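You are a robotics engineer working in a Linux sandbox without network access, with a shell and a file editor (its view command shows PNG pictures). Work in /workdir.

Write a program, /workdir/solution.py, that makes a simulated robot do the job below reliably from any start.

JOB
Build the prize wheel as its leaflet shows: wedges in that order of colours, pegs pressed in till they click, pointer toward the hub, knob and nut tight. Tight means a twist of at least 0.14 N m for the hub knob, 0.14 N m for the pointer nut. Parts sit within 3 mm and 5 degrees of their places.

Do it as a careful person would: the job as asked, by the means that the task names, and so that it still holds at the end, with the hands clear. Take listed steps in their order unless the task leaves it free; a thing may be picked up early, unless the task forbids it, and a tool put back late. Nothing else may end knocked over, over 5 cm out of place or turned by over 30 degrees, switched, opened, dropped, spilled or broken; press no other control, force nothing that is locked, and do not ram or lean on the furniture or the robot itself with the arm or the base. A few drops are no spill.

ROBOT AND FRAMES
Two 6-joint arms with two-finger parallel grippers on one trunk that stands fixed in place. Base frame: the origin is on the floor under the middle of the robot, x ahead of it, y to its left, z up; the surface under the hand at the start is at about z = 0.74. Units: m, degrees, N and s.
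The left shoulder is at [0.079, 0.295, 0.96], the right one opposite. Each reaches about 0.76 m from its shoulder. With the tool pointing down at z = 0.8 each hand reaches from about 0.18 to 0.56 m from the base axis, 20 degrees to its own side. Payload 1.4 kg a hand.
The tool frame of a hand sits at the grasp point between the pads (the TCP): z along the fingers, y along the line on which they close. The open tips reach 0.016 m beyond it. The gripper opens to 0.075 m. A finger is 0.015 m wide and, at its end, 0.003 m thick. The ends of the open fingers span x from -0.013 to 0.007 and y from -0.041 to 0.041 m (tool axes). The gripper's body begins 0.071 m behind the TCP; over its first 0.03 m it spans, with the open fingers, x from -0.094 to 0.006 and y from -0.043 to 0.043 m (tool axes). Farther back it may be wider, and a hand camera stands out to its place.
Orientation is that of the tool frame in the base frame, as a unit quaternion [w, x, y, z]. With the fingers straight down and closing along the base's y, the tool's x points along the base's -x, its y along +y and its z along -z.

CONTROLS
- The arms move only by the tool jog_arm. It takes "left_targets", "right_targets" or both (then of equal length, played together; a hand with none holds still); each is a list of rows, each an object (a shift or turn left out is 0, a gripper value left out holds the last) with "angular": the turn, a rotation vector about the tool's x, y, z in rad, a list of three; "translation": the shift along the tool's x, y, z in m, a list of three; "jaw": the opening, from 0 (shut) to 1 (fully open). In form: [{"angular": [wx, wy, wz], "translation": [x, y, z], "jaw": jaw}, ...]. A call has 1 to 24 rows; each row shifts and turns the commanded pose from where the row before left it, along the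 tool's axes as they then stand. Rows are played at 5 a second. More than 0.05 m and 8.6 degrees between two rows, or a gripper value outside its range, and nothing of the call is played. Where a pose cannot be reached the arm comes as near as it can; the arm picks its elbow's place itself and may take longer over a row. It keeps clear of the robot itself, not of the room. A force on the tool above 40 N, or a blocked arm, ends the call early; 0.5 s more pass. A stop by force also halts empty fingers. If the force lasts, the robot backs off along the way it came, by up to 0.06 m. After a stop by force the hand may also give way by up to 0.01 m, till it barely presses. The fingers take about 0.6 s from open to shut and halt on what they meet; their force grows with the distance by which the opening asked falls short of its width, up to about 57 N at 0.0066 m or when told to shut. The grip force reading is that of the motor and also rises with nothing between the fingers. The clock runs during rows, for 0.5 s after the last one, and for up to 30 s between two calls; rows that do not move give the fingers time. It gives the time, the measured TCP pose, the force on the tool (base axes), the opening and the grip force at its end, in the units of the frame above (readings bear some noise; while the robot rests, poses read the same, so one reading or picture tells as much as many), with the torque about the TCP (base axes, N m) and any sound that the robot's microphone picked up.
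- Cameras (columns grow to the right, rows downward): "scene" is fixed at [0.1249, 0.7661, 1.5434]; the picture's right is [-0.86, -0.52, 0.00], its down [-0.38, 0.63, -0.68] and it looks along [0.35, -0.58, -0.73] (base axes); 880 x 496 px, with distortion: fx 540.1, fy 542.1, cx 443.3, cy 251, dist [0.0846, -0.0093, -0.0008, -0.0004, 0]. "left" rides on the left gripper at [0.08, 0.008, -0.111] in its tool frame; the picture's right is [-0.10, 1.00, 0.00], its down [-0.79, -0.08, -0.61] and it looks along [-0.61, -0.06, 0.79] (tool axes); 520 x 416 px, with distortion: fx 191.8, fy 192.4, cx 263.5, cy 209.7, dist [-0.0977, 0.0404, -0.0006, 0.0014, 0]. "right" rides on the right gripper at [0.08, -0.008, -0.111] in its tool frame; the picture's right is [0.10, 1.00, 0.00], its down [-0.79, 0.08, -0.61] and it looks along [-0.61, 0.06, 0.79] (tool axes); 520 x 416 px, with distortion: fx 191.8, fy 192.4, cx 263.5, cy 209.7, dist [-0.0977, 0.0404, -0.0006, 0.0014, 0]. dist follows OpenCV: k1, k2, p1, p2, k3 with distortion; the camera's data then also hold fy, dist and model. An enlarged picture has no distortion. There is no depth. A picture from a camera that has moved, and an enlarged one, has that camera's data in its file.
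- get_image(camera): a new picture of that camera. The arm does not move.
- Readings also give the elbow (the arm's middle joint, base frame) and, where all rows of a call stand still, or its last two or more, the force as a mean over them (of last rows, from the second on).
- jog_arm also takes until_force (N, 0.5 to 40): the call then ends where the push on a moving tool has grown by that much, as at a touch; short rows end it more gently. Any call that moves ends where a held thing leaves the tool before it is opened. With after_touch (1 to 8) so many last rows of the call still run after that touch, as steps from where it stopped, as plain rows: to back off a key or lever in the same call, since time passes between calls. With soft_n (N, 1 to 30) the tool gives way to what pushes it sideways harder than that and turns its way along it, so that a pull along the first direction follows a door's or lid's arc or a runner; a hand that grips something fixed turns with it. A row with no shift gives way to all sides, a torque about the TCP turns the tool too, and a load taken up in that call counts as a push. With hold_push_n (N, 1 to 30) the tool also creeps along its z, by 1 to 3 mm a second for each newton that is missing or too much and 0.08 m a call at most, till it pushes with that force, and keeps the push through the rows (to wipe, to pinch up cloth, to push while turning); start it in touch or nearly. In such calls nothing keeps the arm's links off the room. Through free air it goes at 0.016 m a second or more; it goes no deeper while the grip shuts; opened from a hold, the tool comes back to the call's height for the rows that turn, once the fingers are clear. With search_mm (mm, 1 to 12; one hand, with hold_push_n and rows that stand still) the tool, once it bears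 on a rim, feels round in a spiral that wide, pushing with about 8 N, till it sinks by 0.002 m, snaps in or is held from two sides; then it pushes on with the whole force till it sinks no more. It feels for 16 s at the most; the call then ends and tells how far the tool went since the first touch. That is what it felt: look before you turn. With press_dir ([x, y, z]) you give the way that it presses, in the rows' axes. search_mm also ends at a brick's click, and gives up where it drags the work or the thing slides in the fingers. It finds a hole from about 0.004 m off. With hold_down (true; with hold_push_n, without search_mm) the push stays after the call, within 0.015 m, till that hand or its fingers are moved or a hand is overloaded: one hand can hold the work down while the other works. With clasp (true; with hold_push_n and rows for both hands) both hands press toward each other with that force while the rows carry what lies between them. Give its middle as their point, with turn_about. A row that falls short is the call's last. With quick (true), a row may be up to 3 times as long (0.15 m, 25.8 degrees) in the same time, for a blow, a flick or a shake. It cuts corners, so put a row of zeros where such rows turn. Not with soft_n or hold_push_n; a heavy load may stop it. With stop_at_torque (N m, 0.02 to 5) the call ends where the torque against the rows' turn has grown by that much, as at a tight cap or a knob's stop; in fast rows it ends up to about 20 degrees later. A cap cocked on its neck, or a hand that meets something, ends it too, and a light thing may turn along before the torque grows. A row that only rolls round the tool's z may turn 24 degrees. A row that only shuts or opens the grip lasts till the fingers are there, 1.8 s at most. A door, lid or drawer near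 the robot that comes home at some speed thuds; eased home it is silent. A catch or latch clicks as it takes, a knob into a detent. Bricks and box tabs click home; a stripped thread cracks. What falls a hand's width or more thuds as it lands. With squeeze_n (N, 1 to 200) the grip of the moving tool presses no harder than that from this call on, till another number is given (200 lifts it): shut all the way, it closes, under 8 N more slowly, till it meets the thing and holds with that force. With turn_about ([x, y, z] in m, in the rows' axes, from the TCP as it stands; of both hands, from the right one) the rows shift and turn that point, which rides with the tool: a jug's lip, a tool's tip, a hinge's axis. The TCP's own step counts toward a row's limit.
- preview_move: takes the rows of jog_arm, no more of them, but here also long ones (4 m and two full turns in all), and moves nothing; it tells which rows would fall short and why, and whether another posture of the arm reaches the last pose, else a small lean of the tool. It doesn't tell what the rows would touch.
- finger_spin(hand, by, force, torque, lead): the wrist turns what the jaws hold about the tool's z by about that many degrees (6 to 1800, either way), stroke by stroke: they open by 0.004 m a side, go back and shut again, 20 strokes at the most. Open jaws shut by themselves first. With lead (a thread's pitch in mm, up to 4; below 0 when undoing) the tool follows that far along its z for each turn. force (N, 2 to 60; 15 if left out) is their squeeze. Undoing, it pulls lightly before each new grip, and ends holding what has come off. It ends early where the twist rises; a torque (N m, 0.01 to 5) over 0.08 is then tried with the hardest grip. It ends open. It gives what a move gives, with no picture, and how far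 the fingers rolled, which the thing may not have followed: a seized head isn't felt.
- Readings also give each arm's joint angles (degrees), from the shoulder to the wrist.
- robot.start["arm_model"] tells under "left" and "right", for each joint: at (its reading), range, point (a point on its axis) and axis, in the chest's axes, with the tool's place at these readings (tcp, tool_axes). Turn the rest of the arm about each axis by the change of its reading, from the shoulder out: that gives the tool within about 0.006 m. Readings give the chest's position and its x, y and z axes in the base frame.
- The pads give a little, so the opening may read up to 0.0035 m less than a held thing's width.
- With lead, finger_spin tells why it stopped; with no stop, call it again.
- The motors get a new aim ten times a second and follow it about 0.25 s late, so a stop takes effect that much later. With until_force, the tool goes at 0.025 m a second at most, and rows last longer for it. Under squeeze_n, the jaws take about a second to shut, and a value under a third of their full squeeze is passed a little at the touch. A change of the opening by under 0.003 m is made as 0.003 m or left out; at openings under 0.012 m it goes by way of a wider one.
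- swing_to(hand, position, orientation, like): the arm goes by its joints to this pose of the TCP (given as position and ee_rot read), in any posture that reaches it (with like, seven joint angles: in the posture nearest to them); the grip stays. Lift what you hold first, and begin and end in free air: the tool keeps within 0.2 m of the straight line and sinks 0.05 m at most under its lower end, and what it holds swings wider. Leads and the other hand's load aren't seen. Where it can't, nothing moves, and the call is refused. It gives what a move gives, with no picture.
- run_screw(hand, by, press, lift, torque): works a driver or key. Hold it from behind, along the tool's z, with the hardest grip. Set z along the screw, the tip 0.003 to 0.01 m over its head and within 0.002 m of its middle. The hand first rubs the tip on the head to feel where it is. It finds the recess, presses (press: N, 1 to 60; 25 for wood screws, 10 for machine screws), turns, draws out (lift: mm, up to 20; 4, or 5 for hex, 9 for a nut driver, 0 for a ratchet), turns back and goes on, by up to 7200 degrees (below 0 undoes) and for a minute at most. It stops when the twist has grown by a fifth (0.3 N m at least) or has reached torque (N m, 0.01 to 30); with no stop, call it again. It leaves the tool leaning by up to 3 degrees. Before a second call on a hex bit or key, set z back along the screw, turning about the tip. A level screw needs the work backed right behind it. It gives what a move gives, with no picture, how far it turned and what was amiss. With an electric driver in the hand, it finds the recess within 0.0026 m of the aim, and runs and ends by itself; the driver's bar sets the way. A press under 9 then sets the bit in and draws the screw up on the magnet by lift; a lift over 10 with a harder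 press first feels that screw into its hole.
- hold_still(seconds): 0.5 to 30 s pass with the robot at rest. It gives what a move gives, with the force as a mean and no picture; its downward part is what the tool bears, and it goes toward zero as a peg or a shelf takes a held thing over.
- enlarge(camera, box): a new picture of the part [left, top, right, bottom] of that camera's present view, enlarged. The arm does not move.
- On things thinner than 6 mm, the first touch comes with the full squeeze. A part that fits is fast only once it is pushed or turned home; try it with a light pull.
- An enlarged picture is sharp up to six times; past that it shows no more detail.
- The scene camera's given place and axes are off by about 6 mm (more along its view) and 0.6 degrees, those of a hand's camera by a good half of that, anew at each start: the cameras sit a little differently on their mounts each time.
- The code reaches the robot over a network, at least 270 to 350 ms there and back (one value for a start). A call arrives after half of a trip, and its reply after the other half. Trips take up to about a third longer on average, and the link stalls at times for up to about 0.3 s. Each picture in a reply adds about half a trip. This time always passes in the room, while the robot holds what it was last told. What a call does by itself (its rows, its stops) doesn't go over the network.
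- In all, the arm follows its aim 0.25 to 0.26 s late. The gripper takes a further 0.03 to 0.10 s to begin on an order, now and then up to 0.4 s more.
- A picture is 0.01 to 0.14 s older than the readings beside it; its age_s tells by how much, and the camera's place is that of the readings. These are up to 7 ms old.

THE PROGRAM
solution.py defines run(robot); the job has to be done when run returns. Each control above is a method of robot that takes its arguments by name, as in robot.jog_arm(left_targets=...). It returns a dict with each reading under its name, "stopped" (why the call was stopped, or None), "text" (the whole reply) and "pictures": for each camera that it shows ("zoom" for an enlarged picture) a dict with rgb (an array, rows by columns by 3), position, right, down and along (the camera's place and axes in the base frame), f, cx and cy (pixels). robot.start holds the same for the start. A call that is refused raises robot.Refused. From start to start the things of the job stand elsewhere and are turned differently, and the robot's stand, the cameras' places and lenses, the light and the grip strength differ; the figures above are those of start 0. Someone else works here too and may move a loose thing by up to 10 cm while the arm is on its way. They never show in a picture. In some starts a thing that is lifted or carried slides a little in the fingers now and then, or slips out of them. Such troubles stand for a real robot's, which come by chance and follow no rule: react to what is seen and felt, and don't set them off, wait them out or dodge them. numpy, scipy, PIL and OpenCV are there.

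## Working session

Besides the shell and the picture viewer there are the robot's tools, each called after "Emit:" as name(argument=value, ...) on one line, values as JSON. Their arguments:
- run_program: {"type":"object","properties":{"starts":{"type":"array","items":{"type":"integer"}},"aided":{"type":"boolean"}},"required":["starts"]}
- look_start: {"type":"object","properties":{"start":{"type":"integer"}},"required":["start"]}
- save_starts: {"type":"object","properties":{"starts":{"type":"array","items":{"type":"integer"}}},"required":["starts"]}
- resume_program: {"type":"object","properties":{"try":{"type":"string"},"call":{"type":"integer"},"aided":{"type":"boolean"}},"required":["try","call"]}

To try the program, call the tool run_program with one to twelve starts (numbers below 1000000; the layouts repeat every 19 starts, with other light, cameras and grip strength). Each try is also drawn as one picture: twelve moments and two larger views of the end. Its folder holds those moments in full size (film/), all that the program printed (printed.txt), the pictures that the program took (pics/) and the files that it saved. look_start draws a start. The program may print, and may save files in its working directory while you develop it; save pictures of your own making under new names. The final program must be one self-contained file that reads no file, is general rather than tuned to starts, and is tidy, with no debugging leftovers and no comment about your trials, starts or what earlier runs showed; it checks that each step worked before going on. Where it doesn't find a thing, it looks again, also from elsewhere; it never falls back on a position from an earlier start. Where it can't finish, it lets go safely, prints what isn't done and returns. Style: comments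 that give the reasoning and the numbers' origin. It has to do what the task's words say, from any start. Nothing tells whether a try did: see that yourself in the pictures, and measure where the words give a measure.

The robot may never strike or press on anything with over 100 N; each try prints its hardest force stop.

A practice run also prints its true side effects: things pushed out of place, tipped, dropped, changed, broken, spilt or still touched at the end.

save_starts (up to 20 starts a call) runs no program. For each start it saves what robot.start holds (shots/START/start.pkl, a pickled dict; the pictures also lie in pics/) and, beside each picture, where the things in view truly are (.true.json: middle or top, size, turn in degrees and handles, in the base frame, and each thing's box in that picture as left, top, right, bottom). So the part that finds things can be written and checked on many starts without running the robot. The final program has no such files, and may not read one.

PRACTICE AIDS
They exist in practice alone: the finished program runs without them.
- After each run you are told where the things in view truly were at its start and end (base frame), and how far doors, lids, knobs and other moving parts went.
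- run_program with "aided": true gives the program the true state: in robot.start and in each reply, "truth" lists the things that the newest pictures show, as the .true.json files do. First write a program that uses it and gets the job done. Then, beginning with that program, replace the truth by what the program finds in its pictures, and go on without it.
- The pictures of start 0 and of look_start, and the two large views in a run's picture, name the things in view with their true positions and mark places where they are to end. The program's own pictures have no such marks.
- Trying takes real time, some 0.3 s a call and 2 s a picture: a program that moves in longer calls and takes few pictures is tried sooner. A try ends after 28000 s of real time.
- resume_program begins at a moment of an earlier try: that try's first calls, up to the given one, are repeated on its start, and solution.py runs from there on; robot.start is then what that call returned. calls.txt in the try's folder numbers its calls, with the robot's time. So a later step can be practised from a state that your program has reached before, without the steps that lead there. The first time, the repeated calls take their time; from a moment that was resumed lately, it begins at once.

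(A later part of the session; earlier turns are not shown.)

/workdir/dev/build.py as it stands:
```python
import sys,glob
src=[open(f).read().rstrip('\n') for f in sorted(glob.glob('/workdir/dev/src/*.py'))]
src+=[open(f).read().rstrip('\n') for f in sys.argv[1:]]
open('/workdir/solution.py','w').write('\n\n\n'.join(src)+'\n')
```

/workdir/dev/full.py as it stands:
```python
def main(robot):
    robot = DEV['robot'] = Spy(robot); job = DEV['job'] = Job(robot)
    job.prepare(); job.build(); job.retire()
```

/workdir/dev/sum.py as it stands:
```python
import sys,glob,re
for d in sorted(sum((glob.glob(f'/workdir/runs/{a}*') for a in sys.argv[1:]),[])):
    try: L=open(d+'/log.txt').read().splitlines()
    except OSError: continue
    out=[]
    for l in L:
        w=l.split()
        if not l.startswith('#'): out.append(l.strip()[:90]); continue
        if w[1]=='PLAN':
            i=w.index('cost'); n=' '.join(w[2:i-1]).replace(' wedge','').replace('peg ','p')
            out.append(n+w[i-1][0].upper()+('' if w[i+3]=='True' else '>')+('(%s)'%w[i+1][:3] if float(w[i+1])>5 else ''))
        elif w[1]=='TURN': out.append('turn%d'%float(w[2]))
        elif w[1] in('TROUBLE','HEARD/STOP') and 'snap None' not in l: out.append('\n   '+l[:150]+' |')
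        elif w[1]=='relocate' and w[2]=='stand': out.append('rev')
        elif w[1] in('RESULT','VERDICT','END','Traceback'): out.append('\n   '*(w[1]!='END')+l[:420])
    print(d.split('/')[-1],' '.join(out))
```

```bash
cd /workdir && cat dev/src/75_fitting.py dev/src/78_review.py
```

```text
# ---------------------------------------------------------------------------------------------
# Fitting the parts
# ---------------------------------------------------------------------------------------------

# Twists as the wrist reads them, which is up to 0.1 N m too much for its own friction.
CLUTCH = 0.23    # squeeze times width while running down: the fingers slip before the stand turns
SEATED = 0.17    # a free thread reads 0.14 at the most
TIGHT = 0.36     # well over the 0.14 that is asked for


class Fitter(Hands):

    def sight_wheel(self):
        self.sight(self.bench.wheel(), place_of(self.bench.stand.pose) + 0.045 * UP, np.array([0.08, 0.08, 0.03]), 4)

    def sight_seat(self, part, entry):
        """A last look, from the hand that will do the work, at what the part goes onto."""
        bench = self.bench
        if part.shape in (WEDGE, PEG, COLLAR, KNOB):
            self.sight_wheel()
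        elif part.shape is DISC:
            self.sight(bench.fixed(), place_of(bench.stand.pose) + 0.045 * UP, np.array([0.08, 0.08, 0.03]), 1)
        else:
            self.sight(bench.fixed(), entry, 0.035, 1)

    def lay_wedge(self, goal, entry):
        """The ribs leave no play at the seat, but they flare: down farther out, then in toward the hub."""
        arm, outside, to_tool = self.arm, goal @ shift(3 * MM), inverse(self.load.pose)
        arm.glide(shift(z=entry + 4 * MM) @ outside @ to_tool)
        arm.settle(shift(z=entry + 4 * MM) @ outside @ to_tool, 1 * MM)
        if self.lower(outside) > 2.5 * MM:
            return False
        arm.glide(shift(z=-1 * MM) @ goal @ shift(-5 * MM) @ to_tool, 2 * MM)
        note('wedge in', difference(self.arm.pose @ self.load.pose, goal) * 1000)  # dev
        return True

    def slip_on(self, goal, entry):
        if not self.probe(goal, entry, 4 * MM):
            return False
        return self.lower(goal) < 2.5 * MM

    def plant_peg(self, goal, entry):
        """A loose wedge may have slid outward: the peg goes into its hole there, and takes it home."""
        wedge = min((part for part in self.bench.wheel() if part.shape is WEDGE),
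                    key=lambda part: apart(place_of(part.pose), place_of(goal)))
        outward, spread = wedge.pose[:3, 0], spread_of(0.3, 1.5, 0.4, 0.3)
        spread[3:, 3:] += np.outer(outward, outward) * (2 * MM) ** 2
        hole = place_of(self.spot(wedge, spread)[0])
        if not self.probe(shift(*(hole - place_of(goal))[:2]) @ goal, entry, 4 * MM):
            return False
        # Let go any higher, it would topple.
        return self.lower(shift(*((PEG_PROUD + 1.5 * MM) * UP - 1.5 * MM * outward)) @ goal, 3) < 3 * MM

    def start_thread(self, goal, entry):
        """Knob and nut sink only 2 mm before they meet the thread; after one stroke it holds them."""
        arm = self.arm
        if not self.probe(goal, entry, 1 * MM):
            return False
        arm.grip(0.0, 1.5 * CLUTCH / self.load.width)
        arm.follow(shift(z=self.height_over(goal)) @ goal @ STROKE @ inverse(self.load.pose), 2)
        note('first stroke', (place_of(arm.pose @ self.load.pose) - place_of(goal)) / MM, arm.moment[2] * 1000)  # dev
        if self.comes_up():
            arm.grip(0.0, SQUEEZE)
            return False
        return True

    def fit(self, part, goal):
        """Brings the held part to its seat."""
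        bench, entry = self.bench, self.bench.seats(part)[1]
        anchor = bench.disc if part.shape in (WEDGE, PEG) else bench.stand
        seat = inverse(anchor.pose) @ goal
        ways = {WEDGE: self.lay_wedge, PEG: self.plant_peg, KNOB: self.start_thread, NUT: self.start_thread}
        for _ in range(4):
            self.travel(shift(z=entry + 0.025) @ anchor.pose @ seat @ inverse(self.load.pose))
            self.check_load()
            self.sight_seat(part, place_of(anchor.pose @ seat) + entry * UP)
            goal = anchor.pose @ seat
            if ways.get(part.shape, self.slip_on)(goal, entry):
                break
            self.arm.glide(shift(z=entry + 0.025 - self.height_over(goal)) @ self.arm.pose)
        else:
            raise Trouble(f"the {part.name} does not go in")
        part.fitted = True
        self.let_go(shift(z=self.height_over(goal) * (part.shape in (PEG, KNOB, NUT))) @ goal)
        self.confirm(part)

    def confirm(self, part):
        """One look at a part that was just left on the stand; a doubt calls for a look from all sides."""
        # A peg may lean until it is pressed; the pointer droops by 10 degrees until the nut is tight.
        loose = not part.done or part.shape is POINTER
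        pose, merit = self.spot(part, spread_of(5 if loose else 2, 4, 1.5, 3))
        if merit < 0.42 or part.done and is_off(part, pose):
            self.unsure = True
        elif loose:
            part.pose = pose

    def hover_over(self, part, grips, costs):
        """Brings the best hand for it over a part on the stand. Returns the grip, its width and the gap."""
        side, grip = cheapest(costs)
        note('HOVER', part.name, SIDES[side], costs.min())  # dev
        if np.isinf(costs.min()):
            raise Trouble(f"no hand can get at the {part.name}")
        self.use(self.arms[side])
        hold, width, pose = grips.tools[grip], grips.widths[grip], flattened(part.pose, part.pose[2, 3])
        gap = self.opening(pose @ hold, width, part)
        self.travel(shift(z=HOVER) @ pose @ hold, gap)
        return hold, width, gap

    def press(self, peg):
        """Takes a peg that stands in its hole by the head, and pushes it down until it clicks."""
        bench, disc = self.bench, self.bench.disc
        seat = inverse(disc.pose) @ bench.seat_under(peg)
        costs = grip_costs(self.arms, bench.obstacles([peg]), PEG_HEAD, (disc.pose @ seat)[None])[:, 0]
        hold, width, gap = self.hover_over(peg, PEG_HEAD, costs)
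        arm = self.arm
        self.sight_wheel()
        pose, merit = self.spot(peg, spread_of(4, 1, 1.5, 2))
        if merit < 0.42:
            raise Trouble(f"the {peg.name} is not in its hole")
        # A peg that leans has its head off the hole. The fingers right it along their closing line;
        # of its lean across that line, the hand has to take account.
        seat, head = disc.pose @ seat, shift(z=0.03)
        self.reach_for(peg, shift(*(place_of(pose @ head) - place_of(seat @ head))) @ seat @ hold, gap)
        self.close_on(peg, width, 200)
        closing = (seat @ hold)[:3, 1]
        lean = np.cross(UP, pose[:3, 2]) @ closing * closing
        home = nudged(seat @ head, np.r_[-0.7 * lean, 0, 0, 0]) @ inverse(head) @ hold
        note('lean', np.cross(UP, pose[:3, 2]) / DEG, lean / DEG, 'foot', (place_of(pose) - place_of(seat)) / MM)  # dev
        arm.heard, arm.tip, peg.pose = "", place_of(inverse(hold) @ head), seat
        proud = is_off(peg, pose)
        if proud and apart(place_of(pose), place_of(seat)) > 1.8 * MM:
            arm.glide(shift(z=PEG_PROUD + 2 * MM) @ home, 2 * MM)
        try:
            for push in (6, 14, 20, 25):    # a straight peg clicks at 15 to 19 N
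                arm.glide(home, 3 * MM, push)
                note('push', push, difference(arm.pose, home)[3:] / MM, arm.force[2])  # dev
                if "snap" in arm.heard:
                    break
        finally:    # one that was down already has clicked before
            peg.fast = "snap" in arm.heard or not proud
            peg.pose, arm.tip = seat if peg.fast else pose, np.zeros(3)
        arm.glide(home, 3 * MM)
        arm.grip(gap)
        arm.glide(shift(z=HOVER) @ arm.pose)
        if not peg.fast:
            raise Trouble(f"the {peg.name} did not click")
        self.sight_wheel()
        self.confirm(peg)

    def tighten(self, part, tools):
        """Twists a seated knob or nut with the hardest grip; whether it reached the end of its thread."""
        arm, axis = self.arm, upright(place_of(part.pose))
        arm.grip(0.0)
        start, twists = arm.pose, []
        # The wrist gives 0.17 N m a degree. The push keeps the stand from turning along.
        for angle in np.arange(0, 45) * DEG:
            q = arm.chain.joints(axis @ turn(2, -angle) @ inverse(axis) @ start)
            arm.send([arm.aim(q + arm.give(10), np.eye(6)[5])])
            twists.append(arm.moment[2])
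            if twists[-1] > TIGHT or len(twists) > 6 and np.mean(twists[-5:]) < SEATED - 0.03:
                break
        note('tighten', np.array(twists) * 100)  # dev
        arm.send([arm.aim(arm.joints)])
        return twists[-1] > TIGHT

    def screw(self, part):
        """Runs a knob or nut that has caught its thread down to its seat, and tightens it."""
        bench = self.bench
        part.pose = shift(z=3 * MM) @ bench.seats(part)[0][0]    # halfway down the thread
        costs = stroke_costs(self.arms, bench.obstacles([part]), part.rest.firm, part.pose[None])[:, 0]
        hold, width, gap = self.hover_over(part, part.rest.firm, costs)
        arm = self.arm
        self.sight_seat(part, place_of(part.pose))
        tools = shift(z=3 * MM) @ bench.seats(part)[0][0] @ STROKE @ hold
        self.reach_for(part, tools[0], gap)
        # 7 mm of thread take 40 to 50 strokes.
        for stroke in range(1, 71):
            self.close_on(part, width, CLUTCH / width)
            arm.follow(tools)
            twist = arm.moment[2]
            note('stroke', stroke, (place_of(arm.pose) - place_of(tools[-1])) / MM, 'gap', arm.gap / MM, 'Mz %.0f' % (twist * 1000), level=1 + (twist < .14))  # dev
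            self.return_stroke(tools, gap)
            if twist > SEATED or stroke > 45 and stroke % 5 == 0:
                part.fast = self.tighten(part, tools)
                self.return_stroke(tools, gap)
                if part.fast:
                    break
        arm.glide(shift(z=HOVER) @ arm.pose)
        if not part.fast:
            raise Trouble(f"the {part.name} does not tighten")
        for clamped in [part] + [bench.parts["pointer"]] * (part.shape is NUT):
            clamped.pose = bench.seats(clamped)[0][0]
        self.sight_seat(part, place_of(part.pose))
        self.confirm(part)

    def return_stroke(self, tools, gap):
        """With open fingers, from wherever on the stroke the hand is, back to its beginning."""
        arm = self.arm
        arm.grip(gap)
        arm.follow(tools[max(np.argmin([length(difference(tool, arm.pose)[:3]) for tool in tools]), 1)::-1])
        if length(place_of(arm.pose) - place_of(tools[0])) > 3.5 * MM:
            arm.settle(tools[0], 1.5 * MM)

    def turn_wheel(self, angle):
        """Turns the wheel by its hub or, once the collar is on that, by a peg."""
        bench, disc = self.bench, self.bench.disc
        wheel, options = bench.wheel(), []
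        by_hub = not bench.parts["collar"].fitted
        grips = disc.rest.firm if by_hub else PEG_HEAD
        # A long turn is made in shares; the more of them, the dearer.
        for shares in range(1, int(abs(angle) / (45 * DEG)) + 2):
            path = turn(2, np.linspace(0, angle / shares, int(abs(angle) / shares / (15 * DEG)) + 2))
            for handle in [disc] if by_hub else [part for part in wheel if part.shape is PEG]:
                on_disc = inverse(disc.pose) @ handle.pose
                costs = np.maximum(grip_costs(self.arms, bench.obstacles(wheel), grips, disc.pose @ path @ on_disc).max(1),
                                   grip_costs(self.arms, bench.obstacles([handle]), grips, handle.pose[None])[:, 0])
                options.append((costs.min() + shares, costs, shares, path, handle))
        _, costs, shares, path, handle = min(options, key=lambda option: option[0])
        note('TURN', angle / DEG, shares)  # dev
        hold, width, _ = self.hover_over(handle, grips, costs)
        self.sight_wheel()
        self.slide(wheel, handle, inverse(disc.pose) @ handle.pose @ hold, width, (disc.pose @ path)[1:])
        self.sight_wheel()
        if shares > 1:
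            self.turn_wheel(angle * (1 - 1 / shares))
# ---------------------------------------------------------------------------------------------
# Looking the assembly over
# ---------------------------------------------------------------------------------------------

# A part under one that sits right sits right too, and is mostly hidden.
COVERS = {BEARING: DISC, DISC: WEDGE, COLLAR: KNOB, POST: POINTER, POINTER: NUT}


def is_off(part, pose):
    """Whether a part that is seen at this pose is out of its seat. The pictures err by up to 2 mm;
    a peg that has not clicked stands 8 mm proud, and a wedge on a rib 5 mm."""
    if part.shape is WEDGE:    # its peg will draw it in
        moves = carry(pose, WEDGE.corners) - carry(part.pose, WEDGE.corners)
        return moves[:, 2].max() > 2.8 * MM or length(moves).max() > 5 * MM
    return length(place_of(pose) - place_of(part.pose)) > (4 if part.shape is PEG else 2.5) * MM


def relocate(bench, views, parts, turns, doubt):
    """Finds the stand or the wheel again, trying it at these turns (degrees) from where it was."""
    shape, finds = joined(parts), []
    screens = [(part.shape, part.pose) for part in bench.assembly() if part not in parts]
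    start = flattened(parts[0].pose, bench.height_of(parts[0]))
    for angle in turns:
        pose, _, quality = fit_to_views(views, shape, start @ turn(2, angle * DEG), spread_of(0.2, 12, doubt, 0.5), screens)
        finds.append((quality, pose))
        if quality > 0.55:
            break
    quality, pose = max(finds, key=lambda find: find[0])
    note('relocate', parts[0].name, quality, difference(pose, parts[0].pose)[:3] / DEG, difference(pose, parts[0].pose)[3:] / MM)  # dev
    if quality < 0.28:
        raise Trouble(f"the {parts[0].name} is not where it was")
    bench.move_on_axle(parts, pose)


def match_colours(bench, views):
    """The wheel's edges look alike at six turns; the colours tell which one it stands at."""
    wheel, poses = bench.wheel(), bench.disc.pose @ turn(2, np.arange(6) * 60 * DEG)
    wedges = [(part, inverse(bench.disc.pose) @ part.pose) for part in wheel if part.shape is WEDGE]
    fits = [sum(colour_fit(views, WEDGE, pose @ seat, part.colour) for part, seat in wedges) for pose in poses]
    bench.move_together(wheel, poses[np.argmax(fits)])


def refit(bench, views, part, pose, spread):
    """Where a part on the stand is seen near this pose, and how sure that is (1: barely enough)."""
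    screens = [(other.shape, other.pose) for other in bench.assembly() if other is not part]
    seen, _, quality = fit_to_views(views, part.shape, pose, spread, screens)
    merit = quality * colour_fit(views, part.shape, seen, part.colour)
    note('inspect', part.name, quality, merit, difference(seen, pose)[:3] / DEG, difference(seen, pose)[3:] / MM)  # dev
    return seen, merit / (0.42 if part.shape is PEG else 0.2)    # the wedges' white lettering looks half like a peg


def inspect(bench, views, part):
    """Takes back what the pictures do not bear out of a part that is thought to be in its place."""
    spread = spread_of(3, 4, 2, 3) if part.shape is WEDGE or not part.done else spread_of(1, 4, 1, 4)
    pose, merit = refit(bench, views, part, part.pose, spread)
    pinned = part.shape is WEDGE and any(other.shape is PEG and apart(place_of(other.pose), place_of(part.pose)) < 0.02
                                         for other in bench.wheel())
    if merit < 1:
        if not part.fast and not pinned:
            part.lose()
    elif part.shape in (PEG, KNOB, NUT):
        if not part.fast or pose[2, 3] - part.pose[2, 3] > 4 * MM:
            part.pose, part.fast = pose, False
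    elif is_off(part, pose) and not pinned:
        part.pose, part.fitted = pose, False


def look_in_seats(bench, views, part):
    """A missing part may have dropped into its place, or nearly."""
    seats = bench.seats(part)[0][::1 if part.shape is WEDGE else len(SPINS)]
    guesses = [(0, 3), (10, 5), (14, 14)] if part.shape is PEG else [(0, 3), (6, 6)]    # height and doubt of the lean
    finds = [(*refit(bench, views, part, shift(z=height * MM) @ seat, spread_of(lean, 4, 2, 2.5)), seat)
             for seat in seats for height, lean in guesses]
    pose, merit, part.pose = max(finds, key=lambda find: find[1])
    if merit < 1.2:
        part.pose = None
    elif part.shape in (PEG, KNOB, NUT):
        part.pose, part.fitted = pose, True
    elif is_off(part, pose):
        part.pose, part.rest = pose, part.rests[0]
    else:
        part.fitted = True


def review(bench, views):
    if bench.disc.fitted:
        relocate(bench, views, bench.wheel(), [0, 30], 6)
        match_colours(bench, views)
    relocate(bench, views, bench.fixed(), [0, 40, -40, 80, -80], 0.7 if bench.disc.fitted else 6)
    shapes = {part.shape for part in bench.assembly()}
    for part in bench.assembly()[1:]:
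        if COVERS.get(part.shape) not in shapes:
            inspect(bench, views, part)
    for part in bench.due():
        if part.pose is None:
            look_in_seats(bench, views, part)
```

```bash
cd /workdir && cat dev/src/80_job.py dev/src/42_parts.py dev/src/44_kinds.py; python dev/build.py dev/spy.py dev/full.py; nproc
```

```text
# ---------------------------------------------------------------------------------------------
# The job
# ---------------------------------------------------------------------------------------------

# Views of the table for the left hand (mirrored for the right): x, y, height, heading, tilt. They
# also move every joint widely, which the calibration needs.
SURVEY = [(0.30, 0.42, 0.24, 0, 0), (0.42, 0.50, 0.19, -20, 15), (0.55, 0.36, 0.21, 10, 17),
          (0.42, 0.35, 0.18, -70, 45), (0.36, 0.33, 0.19, 0, -15), (0.40, 0.25, 0.29, -55, 20),
          (0.50, 0.20, 0.19, 10, 15), (0.30, 0.17, 0.23, 50, 5), (0.50, 0.10, 0.23, -10, 30),
          (0.38, 0.08, 0.19, -100, -15), (0.46, -0.02, 0.22, -15, 35), (0.32, 0.05, 0.26, -20, 15),
          (0.40, 0.22, 0.18, -15, 55)]


# What a part may lie on besides the table: a flat part, the rack, the stand's plate, the disc, a wedge.
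FLOORS = (12 * MM, RACK_TOP, 20 * MM, 44.8 * MM, 56.8 * MM)


MISHAPS, REPEATS = 25, 4    # in all, and of the same one


class Job(Fitter):

    def survey(self):
        """Pictures of the whole table from both hands."""
        pictures = []
        for arm in self.arms:
            self.arm, side = arm, np.sign(arm.chain.base[1])
            for x, y, z, heading, tilt in SURVEY:
                arm.sweep([arm.chain.joints(hand_pose([x, y * side, z], heading * side * DEG, tilt * DEG))], FULL_GAP)
                pictures.append(arm.picture())
            arm.sweep([arm.chain.joints(arm.berth)])
        return pictures

    def find(self, plans, parts):
        """Gives these parts the likeliest poses that no other part has."""
        bench, kinds = self.bench, collections.defaultdict(list)
        for part in sorted(parts, key=lambda part: -part.shape.size):
            kinds[part.shape, part.colour].append(part)
        for alike in kinds.values():
            finds = [find for plan in plans for find in plan.candidates(alike[0], len(alike), bench.placed())]
            for merit, pose, rest in sorted(finds, key=lambda find: -find[0]):
                if alike and merit > 0.3 and not is_taken(alike[0], pose, bench.placed()):
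                    part = alike.pop(0)
                    part.pose, part.rest = pose, rest
                    note('found', part.name, merit, place_of(pose) / MM, part.rests.index(rest), level=1 + (len(parts) > 3))  # dev

    def find_lost(self, pictures):
        """On the table first, then on top of other things."""
        for floors in ([0.0], FLOORS):
            if lost := self.bench.lost():
                self.find([Plan(pictures, floor, 2, self.bench.assembly()) for floor in floors], lost)
        for part in self.bench.placed(self.bench.assembly()):
            part.lay(part.pose)

    def prepare(self):
        """Calibrates both arms on the room, and finds the kit."""
        self.arms[1].sweep([self.arms[1].chain.joints(self.arms[1].berth)])
        pictures = self.survey()
        misfit = calibrate(self.arms, pictures)
        note('calibrated', misfit)  # dev
        self.take_stock(pictures)

    def take_stock(self, pictures):
        bench, parts = self.bench, list(self.bench.parts.values())
        for arm in self.arms:
            arm.table_shade = table_shade([picture for picture in pictures if picture.arm is arm])
        self.find([Plan(pictures, 0.0, 7)], [part for part in parts if part.shape.size > 0.09])
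        level(self.arms, pictures, parts)
        for part in parts:
            part.pose = None
        self.find([Plan(pictures)], parts)
        level(self.arms, pictures, parts)
        self.find_lost(pictures)
        bench.inside, bench.fixtures = table_and_fixtures(pictures, bench.placed())

    def search(self, part):
        """Looks for a lost part round the place where it last was, then all over the table."""
        pictures = []
        if part.last_seen is not None:
            self.use(min(self.arms, key=lambda arm: apart(arm.chain.base, part.last_seen) - 0.1 * (arm is self.arm)))
            pictures = self.look_round(at_height(part.last_seen, 0.0), 0.13)
            self.find_lost(pictures)
        if part.pose is None:
            self.park()
            self.find_lost(pictures + self.survey())
        if part.pose is None:
            raise Trouble(f"the {part.name} is nowhere to be seen")

    def carry_out(self, leg):
        note('PLAN', leg.part.name, leg.arm.side, 'cost', leg.cost, 'final', leg.final, 'tilt', (np.pi - lean_of(leg.part.pose @ leg.grip.hold)) / DEG, 'width', leg.grip.width / MM, 'span', leg.grip.span / MM)  # dev
        self.use(leg.arm)
        self.take(leg.part, leg.grip)
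        if leg.final:
            self.fit(leg.part, leg.goal)
        else:
            self.put_down(leg.goal)

    def bring_stand(self):
        """Clears the way for the stand, one part a time, and then draws it to where the hands work best."""
        bench, stand, stuck = self.bench, self.bench.stand, []
        while True:
            site, reserved, in_way = bench.choose_site(stuck)
            note('SITE', place_of(site) / MM, [part.name for part in in_way])  # dev
            if not in_way:
                break
            for planner in (bench.plan_aside, bench.plan_access):
                leg = best_of(planner(part, site, reserved) for part in in_way)
                if leg.part:
                    return self.carry_out(leg)
            stuck += in_way
        if apart(place_of(site), place_of(stand.pose)) > 15 * MM:
            costs = grip_costs(self.arms, bench.obstacles([stand]), stand.rest.firm, np.array([stand.pose, site])).sum(1)
            hold, width, _ = self.hover_over(stand, stand.rest.firm, costs)
            self.sight([stand], place_of(stand.pose), 0.08, 1)
            self.slide([stand], stand, hold, width, [site])
            self.sight([stand], place_of(stand.pose), 0.08, 4)
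        stand.fitted = True

    def work_on(self, parts):
        """One move toward getting these parts of a step done."""
        bench, shape = self.bench, parts[0].shape
        for part in parts:    # a peg that has keeled over in its hole is taken out and put in again
            if shape is PEG and part.fitted and lean_of(part.pose) > 15 * DEG:
                part.fitted, part.rest = False, part.rests[1]
        begun = [part for part in parts if part.fitted]
        if shape is STAND:
            self.bring_stand()
        elif begun:
            (self.press if shape is PEG else self.screw)(begun[0])
        else:
            leg = bench.plan(parts)
            if shape in (WEDGE, PEG) and (angle := bench.handier_turn(leg.part or parts[0])):
                return self.turn_wheel(angle)
            if np.isinf(leg.cost):
                leg = best_of(bench.plan_access(part, bench.stand.pose, plan_of(FINISHED, bench.stand.pose)) for part in parts)
            if np.isinf(leg.cost):
                raise Trouble(f"no hand can move the {parts[0].name} as it has to")
            self.carry_out(leg)
        if shape in (WEDGE, PEG, NUT) and all(part.done for part in parts):
            self.unsure = True

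    def advance(self):
        """Does the next thing that the state of the work calls for; False when there is none."""
        bench, parts = self.bench, self.bench.due()
        # The leaflet shows the red wedge under the pointer. That is set while the hub is free, and at the end.
        red = bench.parts["red wedge"]
        askew = wrap(yaw_of(bench.stand.pose) - yaw_of(red.pose)) if not parts or parts[0].shape is COLLAR else 0.0
        if self.unsure:
            self.use(min(self.arms, key=lambda arm: apart(arm.chain.base, place_of(bench.stand.pose)) - 0.1 * (arm is self.arm)))
            review(bench, self.look_round(place_of(bench.stand.pose) + 0.04 * UP, 0.11))
            self.unsure = False
        elif bench.lost():
            self.search(bench.lost()[0])
        elif abs(askew) > 3 * DEG:
            self.turn_wheel(askew)
        elif parts:
            self.work_on(parts)
        else:
            return False
        return True

    def build(self):
        """Works on through mishaps; about 50 moves make the whole job."""
        mishaps = collections.Counter()
        for _ in range(130):
            try:
                if self.shaken:
                    self.withdraw()
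                checkpoint(self)  # dev
                if not self.advance():
                    return
            except (Trouble, self.arm.robot.Refused) as trouble:
                print(f"Mishap: {trouble}.")
                note('TROUBLE', trouble)  # dev
                mishaps[str(trouble)] += 1
                self.shaken = True
                self.arm.shunned.append(self.arm.joints)
                self.unsure |= self.bench.stand.fitted and apart(place_of(self.arm.pose), place_of(self.bench.stand.pose)) < 0.13
                if sum(mishaps.values()) > MISHAPS or mishaps[str(trouble)] > REPEATS:
                    return

    def retire(self):
        """Leaves the hands empty and clear, and says how the job stands."""
        for move in [self.withdraw] * self.shaken + [self.park]:
            try:
                move()
            except (Trouble, self.arm.robot.Refused) as trouble:
                print(f"Mishap: {trouble}.")
        undone = [part.name for part in self.bench.parts.values() if not part.done]
        if undone or self.unsure:
            print("Not done:", ", ".join(undone) or "the last look over the wheel")
        else:
            print("The prize wheel is built.")
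        note('RESULT', undone)  # dev


def run(robot):
    job = Job(robot)
    job.prepare()
    job.build()
    job.retire()
# The parts, measured in enlarged pictures. Each has its origin under the middle of its hole.
def ring(radius, bore, height, coloured=None):
    return Shape([lathe((radius, 0), (radius, height), sides=48)], [circle(bore, height)], coloured)


def sixfold(corners):
    return [carry(turn(2, k * 60 * DEG), np.asarray(corners, float)) for k in range(6)]


BEARING = ring(16, 5.45, 12, [lathe((16, 11.9), (16, 12))])    # its bright steel side mirrors the table
COLLAR = ring(12, 5.45, 10)
POST = ring(10.5, 6.05, 60)
RIB = carry(turn(2, 30 * DEG), mirrored([(30, 0.45), (79, 0.45)], 12, 17))
DISC = Shape([lathe((80, 0), (80, 12), sides=96), lathe((14, 12), (14, 32)), *map(Solid, sixfold(RIB))],
             [circle(5.3, 32)] + sixfold(circle(4.3, 12, x=62)))
WEDGE = Shape([Solid(mirrored([(-32, 15.3), (8.1, 38.4), (13.6, 26), (16.9, 13.2), (18, 0)], 0, 12))],
              [circle(4.8, 12)])
PEG = Shape([lathe((2.6, 0), (4, 2.6), (4, 22)), lathe((7, 21), (7, 34), (6.6, 35.5), (5.5, 36.6), (4, 37))])
POINTER = Shape([Solid(mirrored([(-50, 0), (-22, 14)], 0, 10)), Solid(mirrored([(-23, 8.1), (10, 8.1)], 0, 10))],
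                [mirrored([(-4.4, 4.4), (4.4, 4.4)], 10)])
KNOB = Shape([lathe((9, 0), (9, 14)), lathe((15.2, 13), (15.2, 23.3), (9.1, 28.5), sides=10)],
             [circle(9.1, 28.5, sides=10), circle(15.2, 23.3, sides=10)])
NUT = Shape([lathe((7, 0), (7, 8)), lathe((10.5, 7), (10.5, 19.5))], [circle(3.2, 19.5)])

# The stand has its origin under the axle and its x toward the square rod.
ROD_X = 102.5
STAND_PLATE = np.array([(-70, 48), (-68.1, 55), (-63, 60.1), (-56, 62), (65.1, 62), (69.7, 61.2), (73.8, 58.9),
                        (116.8, 24.5), (120.6, 19.6), (122, 13.6)])
STAND = Shape([Solid(np.vstack([mirrored(STAND_PLATE, 2.5, 18.5),
                                mirrored(STAND_PLATE * [0.984, 0.976] + [0.4, 0], 20)])),
               lathe((5, 20), (5, 73.5), (4.1, 74.5), sides=24), lathe((3.8, 73.5), (3.8, 82.5), (3, 84.5), sides=24),
               Solid(np.vstack([mirrored([(ROD_X - 4, 4), (ROD_X + 4, 4)], 20, 86.7),
                                mirrored([(ROD_X - 3, 3), (ROD_X + 3, 3)], 88.5)])),
               lathe((2.8, 87.5), (2.8, 98.5), (2, 100), x=ROD_X, sides=24)],
              [mirrored(STAND_PLATE * [0.995, 0.993] + [0.1, 0], 19.5)])
# The room that the whole takes up when it is built.
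FINISHED = Shape(STAND.solids + [lathe((80, 30), (80, 57)), lathe((69, 57), (69, 73)), lathe((16, 57), (16, 104)),
                                 lathe((11, 20), (11, 110), x=ROD_X)])


def box(x, y, z):
    return Solid(list(itertools.product(x, y, z)))


FLOOR = Shape([box((-50, 50), (-50, 50), (-30, -3))])    # hides what stands in a hole


@functools.lru_cache(maxsize=None)
def hand_shape(gap_mm):
    """The hand in tool axes, measured in the other hand's pictures. The fingers come first."""
    # Sections of a finger: z, x of its slanting edge, thickness.
    sections = [(16, -4.5, 3), (-10, -29, 7.7), (-36, -54, 17.5), (-48, -72, 23), (-66, -72, 25)]
    fingers = [Solid([(x, sign * (gap_mm / 2 + y), z) for z, edge, thick in pair
                      for x in (edge, 7.5) for y in (-0.5, thick - 0.5)])
               for pair in zip(sections, sections[1:]) for sign in (1, -1)]
    return Shape(fingers + [box((-98, -70), (-gap_mm / 2 - 25, gap_mm / 2 + 25), (-50, -66)),
                            box((-100, 8), (-47, 47), (-64, -110)), lathe((30, -92), (30, -205), x=-44, sides=12)])


# What the hand's camera cannot see of the hand: itself, its bracket and the wrist motor.
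HAND_BACK = [box((72, 102), (-22, 22), (-103, -134)), box((8, 75), (-12, 12), (-112, -134)),
             box((-140, -44), (-32, 32), (-135, -200))]
# Tool poses in a part's axes, each with the width of the part between the fingers.
Grips = collections.namedtuple("Grips", "tools widths")
AROUND, ALONG, ACROSS = range(0, 360, 15), (0, 180), (90, 270)
BITE_POINT = 9 * MM    # so far beyond the TCP the pads' overlap with a flat part is centred
# Degrees. Past -35 the hand's body would meet the table, past 51 its camera.
TILTS = (-28, -20, -10, 0, 8, 16, 24, 31, 37, 42)
ROUGH_TILTS = (-20, 0, 20, 34, 42, 46, 50, 53)


def grips_at(bites, tilts, pose=np.eye(4), skews=(0,)):
    """A bite is (x, y, height of the fingertips, width, headings), in millimetres and degrees in the
    axes of the table on which the part lies at pose; the fingers close across the heading."""
    x, y, tip, width, heading, tilt, skew = np.transpose(
        [(*np.multiply(bite[:4], MM), *np.multiply([heading, tilt, skew], DEG))
         for bite in bites for heading in bite[4] for tilt in tilts for skew in (skews if bite[4] is ALONG else [0])])
    corners = np.array([[7.3, 15.5], [-4.5, 16]]) * MM - [0, BITE_POINT]    # of a fingertip
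    drop = (corners @ [np.sin(tilt), np.cos(tilt)]).max(0)
    short = 4 * MM * (tilt > 48 * DEG)    # at the very end of its reach, the hand uses the tips' upper corners
    tools = (upright(np.c_[x, y, tip + drop], heading + skew) @ shift(-short)
             @ hand_pose(np.zeros(3), 0.0, tilt) @ shift(z=-BITE_POINT))
    return Grips(inverse(pose) @ tools, width / np.cos(skew) + 14 * MM * np.abs(np.tan(skew)))


class Rest:
    """A way of lying on the table, and how the fingers can take the part then.

    The firm grips are for fitting it. The rough ones only fetch it from far off or out of a corner;
    a slim part that is taken askew swings square as the fingers close.
    """

    def __init__(self, bites, pose=np.eye(4), spare_bites=(), tilts=TILTS):
        self.pose, self.upright, self.hanging = pose, pose[2, 2] > 0.99, pose[2, 3] < 0
        self.firm = grips_at(bites, tilts, pose)
        self.rough, self.squared = (grips_at([*bites, *spare_bites], ROUGH_TILTS, pose, skews)
                                    for skews in ((0, 22, -22, 42, -42), (0,) * 5))


def lying(height, middle, slope=0.0):
    """A round part on its side: the point this far up its axis is at that height."""
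    return shift(z=height * MM) @ turn(1, (90 + slope) * DEG) @ shift(z=-middle * MM)


class Part:
    """One piece of the kit. period is the turn about its z that maps it onto itself (0: any)."""

    def __init__(self, name, shape, colour, period, rests):
        self.name, self.shape, self.colour, self.period, self.rests = name, shape, colour, period, rests
        self.pose = None       # where it is, or None while that is not known or it is held
        self.rest = rests[0]
        self.fitted = False    # whether it is in its place on the stand
        self.fast = False      # whether a peg has clicked, or a thread is tight
        self.last_seen = None

    def lose(self, place=None):
        self.last_seen = place_of(self.pose) if place is None else place
        self.pose, self.fitted, self.fast = None, False, False

    @property
    def done(self):
        return self.fitted and (self.fast or self.shape not in (PEG, KNOB, NUT))

    @property
    def footing(self):
        """The upright frame on the floor under it."""
        up = self.rest.pose[2, :3]
        # A round part on its side may have rolled; that makes no difference.
        spin = 0.0 if self.rest.upright else np.arctan2(*self.pose[2, 1::-1]) - np.arctan2(up[1], up[0])
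        frame = self.pose @ turn(2, spin) @ inverse(self.rest.pose)
        return upright(place_of(frame), yaw_of(frame))

    def lay(self, pose):
        """Takes this pose, without the small errors that would have it lean or sink into the table."""
        self.pose = pose
        square = self.footing @ self.rest.pose
        if square[:3, 2] @ pose[:3, 2] > np.cos(3 * DEG):
            self.pose = shift(z=-min(self.footing[2, 3], 0.0)) @ square


# From the leaflet's view from above, anticlockwise, beginning under the pointer.
WEDGE_COLOURS = ("red", "yellow", "blue", "orange", "green", "purple")
# A peg in its hole. At these tilts the soft wrist stands straight over the fingertips.
PEG_HEAD = grips_at([(0, 0, 26, 14, AROUND)], (9, 15))
TURNING = grips_at([(0, 0, 10, 29, AROUND)], (0,))    # stands for knob and nut where only the reach counts
# The hand can turn a toppled knob or nut by 76 degrees; from there it rocks onto its foot by itself.
RIGHTED = shift(z=2.5 * MM) @ turn(1, 14 * DEG)
RACK_TOP = 18 * MM    # the wooden bar for the pegs, whose holes are 14.5 mm deep


def kit():
    """The parts, with the ways in which each can lie on the table, the usual one first."""

    def round_grip(tip, width):
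        return Rest([(0, 0, tip, width, AROUND)])

    def threaded(tip, width, middle, top):
        low = width / 2 - 7
        spare = [(0, 0, low, width, ALONG), (top / 2 - middle, 0, low, top, ACROSS)]
        return [round_grip(tip, width), Rest([(0, 0, low, width, (0,))], lying(width / 2, middle), spare, (-28,))]

    # A wedge is taken between its inner edge and its arc, or between a side and the far corner.
    wedge = [Rest([(-7, 0, 4.5, 50, ACROSS), (-8.5, -9.6, 2.5, 66.6, (30, 210)),
                   (-8.5, 9.6, 2.5, 66.6, (150, 330))])]
    peg = [Rest([(10.5, 0, 2, 14, ALONG)], lying(7, 18.5), [(-7, 0, 2, 8, ALONG), (0, 0, 2, 37, ACROSS)]),
           Rest([(0, 0, 10, 14, AROUND)], shift(z=-14.5 * MM), tilts=(0, 15, 30))]
    post = [round_grip(42, 21),
            Rest([(16, 0, 3, 21, ALONG)], lying(10.5, 30), [(-16, 0, 3, 21, ALONG), (0, 0, 3, 60, ACROSS)])]
    pointer = [Rest([(-4, 0, 2.5, 16.2, ALONG)], spare_bites=[(-20, 0, 2.5, 60, ACROSS)])]
    parts = [Part("stand", STAND, "navy", 360 * DEG, [round_grip(42, 10)]),
             Part("bearing", BEARING, "white", 0, [round_grip(2.5, 32)]),
             Part("disc", DISC, "white", 60 * DEG, [round_grip(19, 28)])]
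    parts += [Part(colour + " wedge", WEDGE, colour, 360 * DEG, wedge) for colour in WEDGE_COLOURS]
    parts += [Part(f"peg {k + 1}", PEG, "white", 0, peg) for k in range(6)]
    parts += [Part("collar", COLLAR, "yellow", 0, [round_grip(2.5, 24)]),
              Part("knob", KNOB, "red", 0, threaded(11, 29, 18, 28.5)),
              Part("post", POST, "black", 0, post),
              Part("pointer", POINTER, "red", 360 * DEG, pointer),
              Part("nut", NUT, "black", 0, threaded(7, 21, 13, 19.5))]
    return {part.name: part for part in parts}
2
```

Emit:
run_program(starts=[21,23], aided=true)

```text
start 21: the program ran to its end; ended at 3385 s after 1413 calls; force stops 0; side effects: none; picture: runs/044_start21/film.png
truly, at the start (base frame, m): wheel stand middle [0.59, 0.069, 0.79], turned -90.0 degrees; thrust bearing middle [0.48, 0.167, 0.746], turned 168.0 degrees; wheel disc middle [0.669, 0.304, 0.756], turned -95.0 degrees; prize wedge middle [0.613, -0.101, 0.746], turned 124.0 degrees; prize wedge middle [0.386, -0.237, 0.746], turned -22.0 degrees; prize wedge middle [0.532, -0.228, 0.746], turned -74.0 degrees; prize wedge middle [0.388, -0.131, 0.746], turned -75.0 degrees; prize wedge middle [0.655, -0.214, 0.746], turned 27.0 degrees; prize wedge middle [0.448, 0.038, 0.746], turned -88.0 degrees; hub collar middle [0.401, 0.096, 0.745], turned -2.0 degrees; pointer post middle [0.423, -0.058, 0.77], turned -167.0 degrees; pointer middle [0.509, 0.362, 0.745], turned -165.0 degrees; wheel peg middle [0.446, 0.553, 0.747], turned 62.0 degrees; wheel peg middle [0.497, 0.493, 0.747], turned 109.0 degrees; wheel peg middle [0.733, 0.168, 0.747], turned -63.0 degrees; wheel peg middle [0.547, 0.299, 0.747], turned 83.0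 degrees
truly, at the end (base frame, m): wheel stand middle [0.424, -0.049, 0.79], turned -86.0 degrees; thrust bearing middle [0.422, -0.023, 0.767], turned -127.0 degrees; wheel disc middle [0.422, -0.023, 0.789], turned -26.0 degrees; prize wedge middle [0.426, -0.078, 0.791], turned -86.0 degrees; prize wedge middle [0.472, -0.047, 0.791], turned -26.0 degrees; prize wedge middle [0.468, 0.007, 0.791], turned 34.0 degrees; prize wedge middle [0.419, 0.032, 0.791], turned 94.0 degrees; prize wedge middle [0.373, 0.001, 0.791], turned 154.0 degrees; prize wedge middle [0.377, -0.053, 0.791], turned -146.0 degrees; hub collar middle [0.422, -0.023, 0.81], turned -91.0 degrees; pointer post middle [0.429, -0.126, 0.791], turned -161.0 degrees; pointer middle [0.428, -0.105, 0.826], turned -86.0 degrees; wheel peg middle [0.478, -0.051, 0.795], turned -107.0 degrees; wheel peg middle [0.426, -0.085, 0.795], turned -112.0 degrees; wheel peg middle [0.418, 0.039, 0.795], turned 127.0 degrees; wheel peg middle [0.367, 0.004, 0.795], turned -108.0 degrees
Mishap: the left arm was stopped at 195 s: stopped in row 5 (left hand): the held thing left the tool; the commanded pose is now the measured one.
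Mishap: the left arm was stopped at 357 s: stopped in row 7 (left hand): the held thing left the tool; the commanded pose is now the measured one.
The prize wheel is built.

start 23: the program ran to its end; ended at 3625 s after 1491 calls; force stops 2, the hardest at 40 N; side effects: none; picture: runs/044_start23/film.png
truly, at the start (base frame, m): wheel stand middle [0.605, 0.057, 0.79], turned -85.0 degrees; thrust bearing middle [0.465, 0.01, 0.746], turned -13.0 degrees; wheel disc middle [0.621, 0.339, 0.756], turned -1.0 degrees; prize wedge middle [0.596, -0.14, 0.746], turned -18.0 degrees; prize wedge middle [0.379, -0.238, 0.746], turned 88.0 degrees; prize wedge middle [0.495, -0.23, 0.746], turned -173.0 degrees; prize wedge middle [0.395, -0.138, 0.746], turned -20.0 degrees; prize wedge middle [0.629, -0.24, 0.746], turned -121.0 degrees; prize wedge middle [0.495, -0.129, 0.746], turned -1.0 degrees; hub collar middle [0.472, 0.383, 0.745], turned 142.0 degrees; pointer post middle [0.451, 0.06, 0.77], turned -120.0 degrees; pointer middle [0.491, 0.265, 0.745], turned 70.0 degrees; wheel peg middle [0.571, 0.46, 0.747], turned -166.0 degrees; wheel peg middle [0.413, 0.124, 0.747], turned -137.0 degrees; wheel peg middle [0.594, 0.211, 0.747], turned -171.0 degrees; wheel peg middle [0.548, 0.193, 0.747], turned -161.0 degrees
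truly, at the end (base frame, m): wheel stand middle [0.435, 0.019, 0.79], turned -75.0 degrees; thrust bearing middle [0.429, 0.044, 0.767], turned -84.0 degrees; wheel disc middle [0.429, 0.044, 0.789], turned 165.0 degrees; prize wedge middle [0.443, -0.009, 0.791], turned -75.0 degrees; prize wedge middle [0.482, 0.03, 0.791], turned -15.0 degrees; prize wedge middle [0.467, 0.083, 0.791], turned 45.0 degrees; prize wedge middle [0.415, 0.096, 0.791], turned 105.0 degrees; prize wedge middle [0.376, 0.058, 0.791], turned 165.0 degrees; prize wedge middle [0.39, 0.005, 0.791], turned -135.0 degrees; hub collar middle [0.429, 0.043, 0.81], turned 94.0 degrees; pointer post middle [0.455, -0.056, 0.791], turned -166.0 degrees; pointer middle [0.449, -0.036, 0.826], turned -76.0 degrees; wheel peg middle [0.385, 0.0, 0.795], turned 23.0 degrees; wheel peg middle [0.489, 0.028, 0.795], turned -40.0 degrees; wheel peg middle [0.413, 0.104, 0.795], turned 51.0 degrees; wheel peg middle [0.445, -0.016, 0.795], turned -14.0 degrees
Mishap: the left arm was stopped at 292 s: stopped in row 9 (left hand): the held thing left the tool; the commanded pose is now the measured one.
Mishap: the left arm was stopped at 1658 s: stopped in row 2 (left hand): the force on the tool passed its limit at 40 N (the readings are from after the stop); the commanded pose is now the measured one.
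Mishap: the left arm was stopped at 1661 s: stopped in row 2 (left hand): the force on the tool passed its limit at 40 N (the readings are from after the stop); the commanded pose is now the measured one.
Mishap: the peg 5 is not where it was.
Mishap: the fingers did not close on the peg 5.
Mishap: the left arm was stopped at 2238 s: stopped in row 5 (left hand): the held thing left the tool; the commanded pose is now the measured one.
The prize wheel is built.
```

```bash
cd /workdir && python dev/sum.py 044; grep -E "TROUBLE|PLAN|TURN|SITE|VERDICT|END" runs/044_start21/log.txt | cut -c1-200
```

```text
044_start21 postR> purpleL> 
   #80 HEARD/STOP None stopped in row 5 (left hand): the held thing left the tool; the commanded pose is now the measured one | 
   #80 TROUBLE the left arm was stopped at 195 s: stopped in row 5 (left hand): the held thing left the tool; the commanded pose is now the measured one | purpleL> orangeL> bearingL 
   #144 HEARD/STOP None stopped in row 7 (left hand): the held thing left the tool; the commanded pose is now the measured one | 
   #144 TROUBLE the left arm was stopped at 357 s: stopped in row 7 (left hand): the held thing left the tool; the commanded pose is now the measured one | rev bearingL discL blueR yellowR redR orangeL purpleL> purpleL greenR> greenR rev greenL rev p2L p3L p1R>(5.3) p1R p5L>(7.4) p5L p4L>(7.9) p4L p6L>(14.) p6R rev turn110 collarR rev knobL>(5.2) knobR postR pointerL> pointerR rev nutL>(7.8) nutR rev 
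   #1413 RESULT [] 
   #1413 VERDICT stand 26/50/0; bearing 0/27/0; disc 0/49/0; wedge 55/51/0y0 55/51/0y0 55/51/0y0 55/51/0y0 55/51/0y0 54/51/0y0; collar 0/70/0; post 103/51/0; pointer 82/86/0y0; peg 63/55/0 62/55/0 62/55/0 61/55/0 #1413 END real 2403.59
044_start23 knobL> nutR> postL> bearingL> 
   #114 HEARD/STOP None stopped in row 9 (left hand): the held thing left the tool; the commanded pose is now the measured one | 
   #114 TROUBLE the left arm was stopped at 292 s: stopped in row 9 (left hand): the held thing left the tool; the commanded pose is now the measured one | bearingL> p3L>(5.9) bearingL discL yellowR blueR greenR orangeR purpleR> purpleL redR> redR rev greenR rev p3L p1L p6L> p6L rev p6R p4L>(5.3) p4L p5L>(7.2) 
   #664 HEARD/STOP None stopped in row 2 (left hand): the force on the tool passed its limit at 40 N (the readings are from after the stop); the commande | 
   #664 TROUBLE the left arm was stopped at 1658 s: stopped in row 2 (left hand): the force on the tool passed its limit at 40 N (the readings are from a | 
   #666 HEARD/STOP None stopped in row 2 (left hand): the force on the tool passed its limit at 40 N (the readings are from after the stop); the commande | 
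   #666 TROUBLE the left arm was stopped at 1661 s: stopped in row 2 (left hand): the force on the tool passed its limit at 40 N (the readings are from a | p5L>(8.5) 
   #674 TROUBLE the peg 5 is not where it was | p5L 
   #699 TROUBLE the fingers did not close on the peg 5 | p5L(6.1) rev p5L p2L>(10.) p2L rev rev turn-167 collarL 
   #901 HEARD/STOP None stopped in row 5 (left hand): the held thing left the tool; the commanded pose is now the measured one | 
   #901 TROUBLE the left arm was stopped at 2238 s: stopped in row 5 (left hand): the held thing left the tool; the commanded pose is now the measured on | collarL knobL postL pointerL rev nutR rev 
   #1491 RESULT [] 
   #1491 VERDICT stand 26/50/0; bearing 0/27/0; disc 0/49/0; wedge 55/51/0y0 55/51/0y0 54/51/0y0 54/51/0y0 55/51/0y0 55/51/0y0; collar 1/70/0; post 103/51/0; pointer 82/86/0y-1; peg 62/55/0 62/55/0 62/55/0 62/55/0 #1491 END real 2676.74
#55 SITE [414.1 -42.0 -0.2] ['orange wedge', 'purple wedge', 'post']
#55 PLAN post right cost 2.82 final False tilt 0.00 width 21.00 span 21.00
#69 SITE [414.1 -42.0 -0.2] ['orange wedge', 'purple wedge']
#69 PLAN purple wedge left cost 3.22 final False tilt 8.00 width 66.60 span 66.60
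#80 TROUBLE the left arm was stopped at 195 s: stopped in row 5 (left hand): the held thing left the tool; the commanded pose is now the measured one
#92 SITE [414.1 -42.0 -0.2] ['orange wedge', 'purple wedge']
#92 PLAN purple wedge left cost 3.32 final False tilt 8.00 width 50.00 span 50.00
#107 SITE [414.1 -42.0 -0.2] ['orange wedge']
#107 PLAN orange wedge left cost 3.84 final False tilt 16.00 width 66.60 span 66.60
#122 SITE [414.1 -42.0 -0.2] []
#135 PLAN bearing left cost 0.29 final True tilt 16.00 width 32.00 span 32.00
#144 TROUBLE the left arm was stopped at 357 s: stopped in row 7 (left hand): the held thing left the tool; the commanded pose is now the measured one
#165 PLAN bearing left cost 0.57 final True tilt 16.00 width 32.00 span 32.00
#190 PLAN disc left cost 1.25 final True tilt 37.00 width 28.00 span 28.00
#216 PLAN blue wedge right cost 0.71 final True tilt 0.00 width 50.00 span 50.00
#237 PLAN yellow wedge right cost 1.17 final True tilt 8.00 width 50.00 span 50.00
#257 PLAN red wedge right cost 1.67 final True tilt 24.00 width 50.00 span 50.00
#278 PLAN orange wedge left cost 1.82 final True tilt 20.00 width 50.00 span 50.00
#298 PLAN purple wedge left cost 4.40 final False tilt 0.00 width 66.60 span 66.60
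#315 PLAN purple wedge left cost 1.04 final True tilt 0.00 width 50.00 span 50.00
#333 PLAN green wedge right cost 4.87 final False tilt 31.00 width 66.60 span 66.60
#354 PLAN green wedge right cost 1.33 final True tilt 16.00 width 50.00 span 50.00
#385 PLAN green wedge left cost 2.34 final True tilt 27.66 width 50.00 span 50.00
#417 PLAN peg 2 left cost 2.41 final True tilt 28.00 width 14.00 span 14.00
#457 PLAN peg 3 left cost 2.61 final True tilt 28.00 width 14.00 span 14.00
#499 PLAN peg 1 right cost 5.38 final False tilt 0.00 width 14.00 span 14.00
#514 PLAN peg 1 right cost 2.41 final True tilt 28.00 width 14.00 span 14.00
#553 PLAN peg 5 left cost 7.44 final False tilt 8.00 width 14.00 span 14.00
#569 PLAN peg 5 left cost 2.32 final True tilt 28.00 width 14.00 span 14.00
#609 PLAN peg 4 left cost 7.90 final False tilt 0.00 width 8.00 span 14.28
#624 PLAN peg 4 left cost 2.38 final True tilt 28.00 width 14.00 span 14.00
#666 PLAN peg 6 left cost 14.62 final False tilt 50.00 width 8.00 span 23.37
#685 PLAN peg 6 right cost 2.27 final True tilt 28.00 width 14.00 span 14.00
#736 TURN 110.17 1
#755 PLAN collar right cost 0.36 final True tilt 8.00 width 24.00 span 24.00
#783 PLAN knob left cost 5.29 final False tilt 16.00 width 29.00 span 29.00
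#800 PLAN knob right cost 2.21 final True tilt 0.00 width 29.00 span 29.00
#1044 PLAN post right cost 0.06 final True tilt 8.00 width 21.00 span 21.00
#1066 PLAN pointer left cost 4.11 final False tilt 16.00 width 16.20 span 16.20
#1083 PLAN pointer right cost 0.57 final True tilt 16.00 width 16.20 span 16.20
#1129 PLAN nut left cost 7.87 final False tilt 46.00 width 21.00 span 21.00
#1147 PLAN nut right cost 0.10 final True tilt 0.00 width 21.00 span 21.00
#1413 VERDICT stand 26/50/0; bearing 0/27/0; disc 0/49/0; wedge 55/51/0y0 55/51/0y0 55/51/0y0 55/51/0y0 55/51/0y0 54/51/0y0; collar 0/70/0; post 103/51/0; pointer 82/86/0y0; peg 63/55/0 62/55/0 62/55/
#1413 END real 2403.59
```

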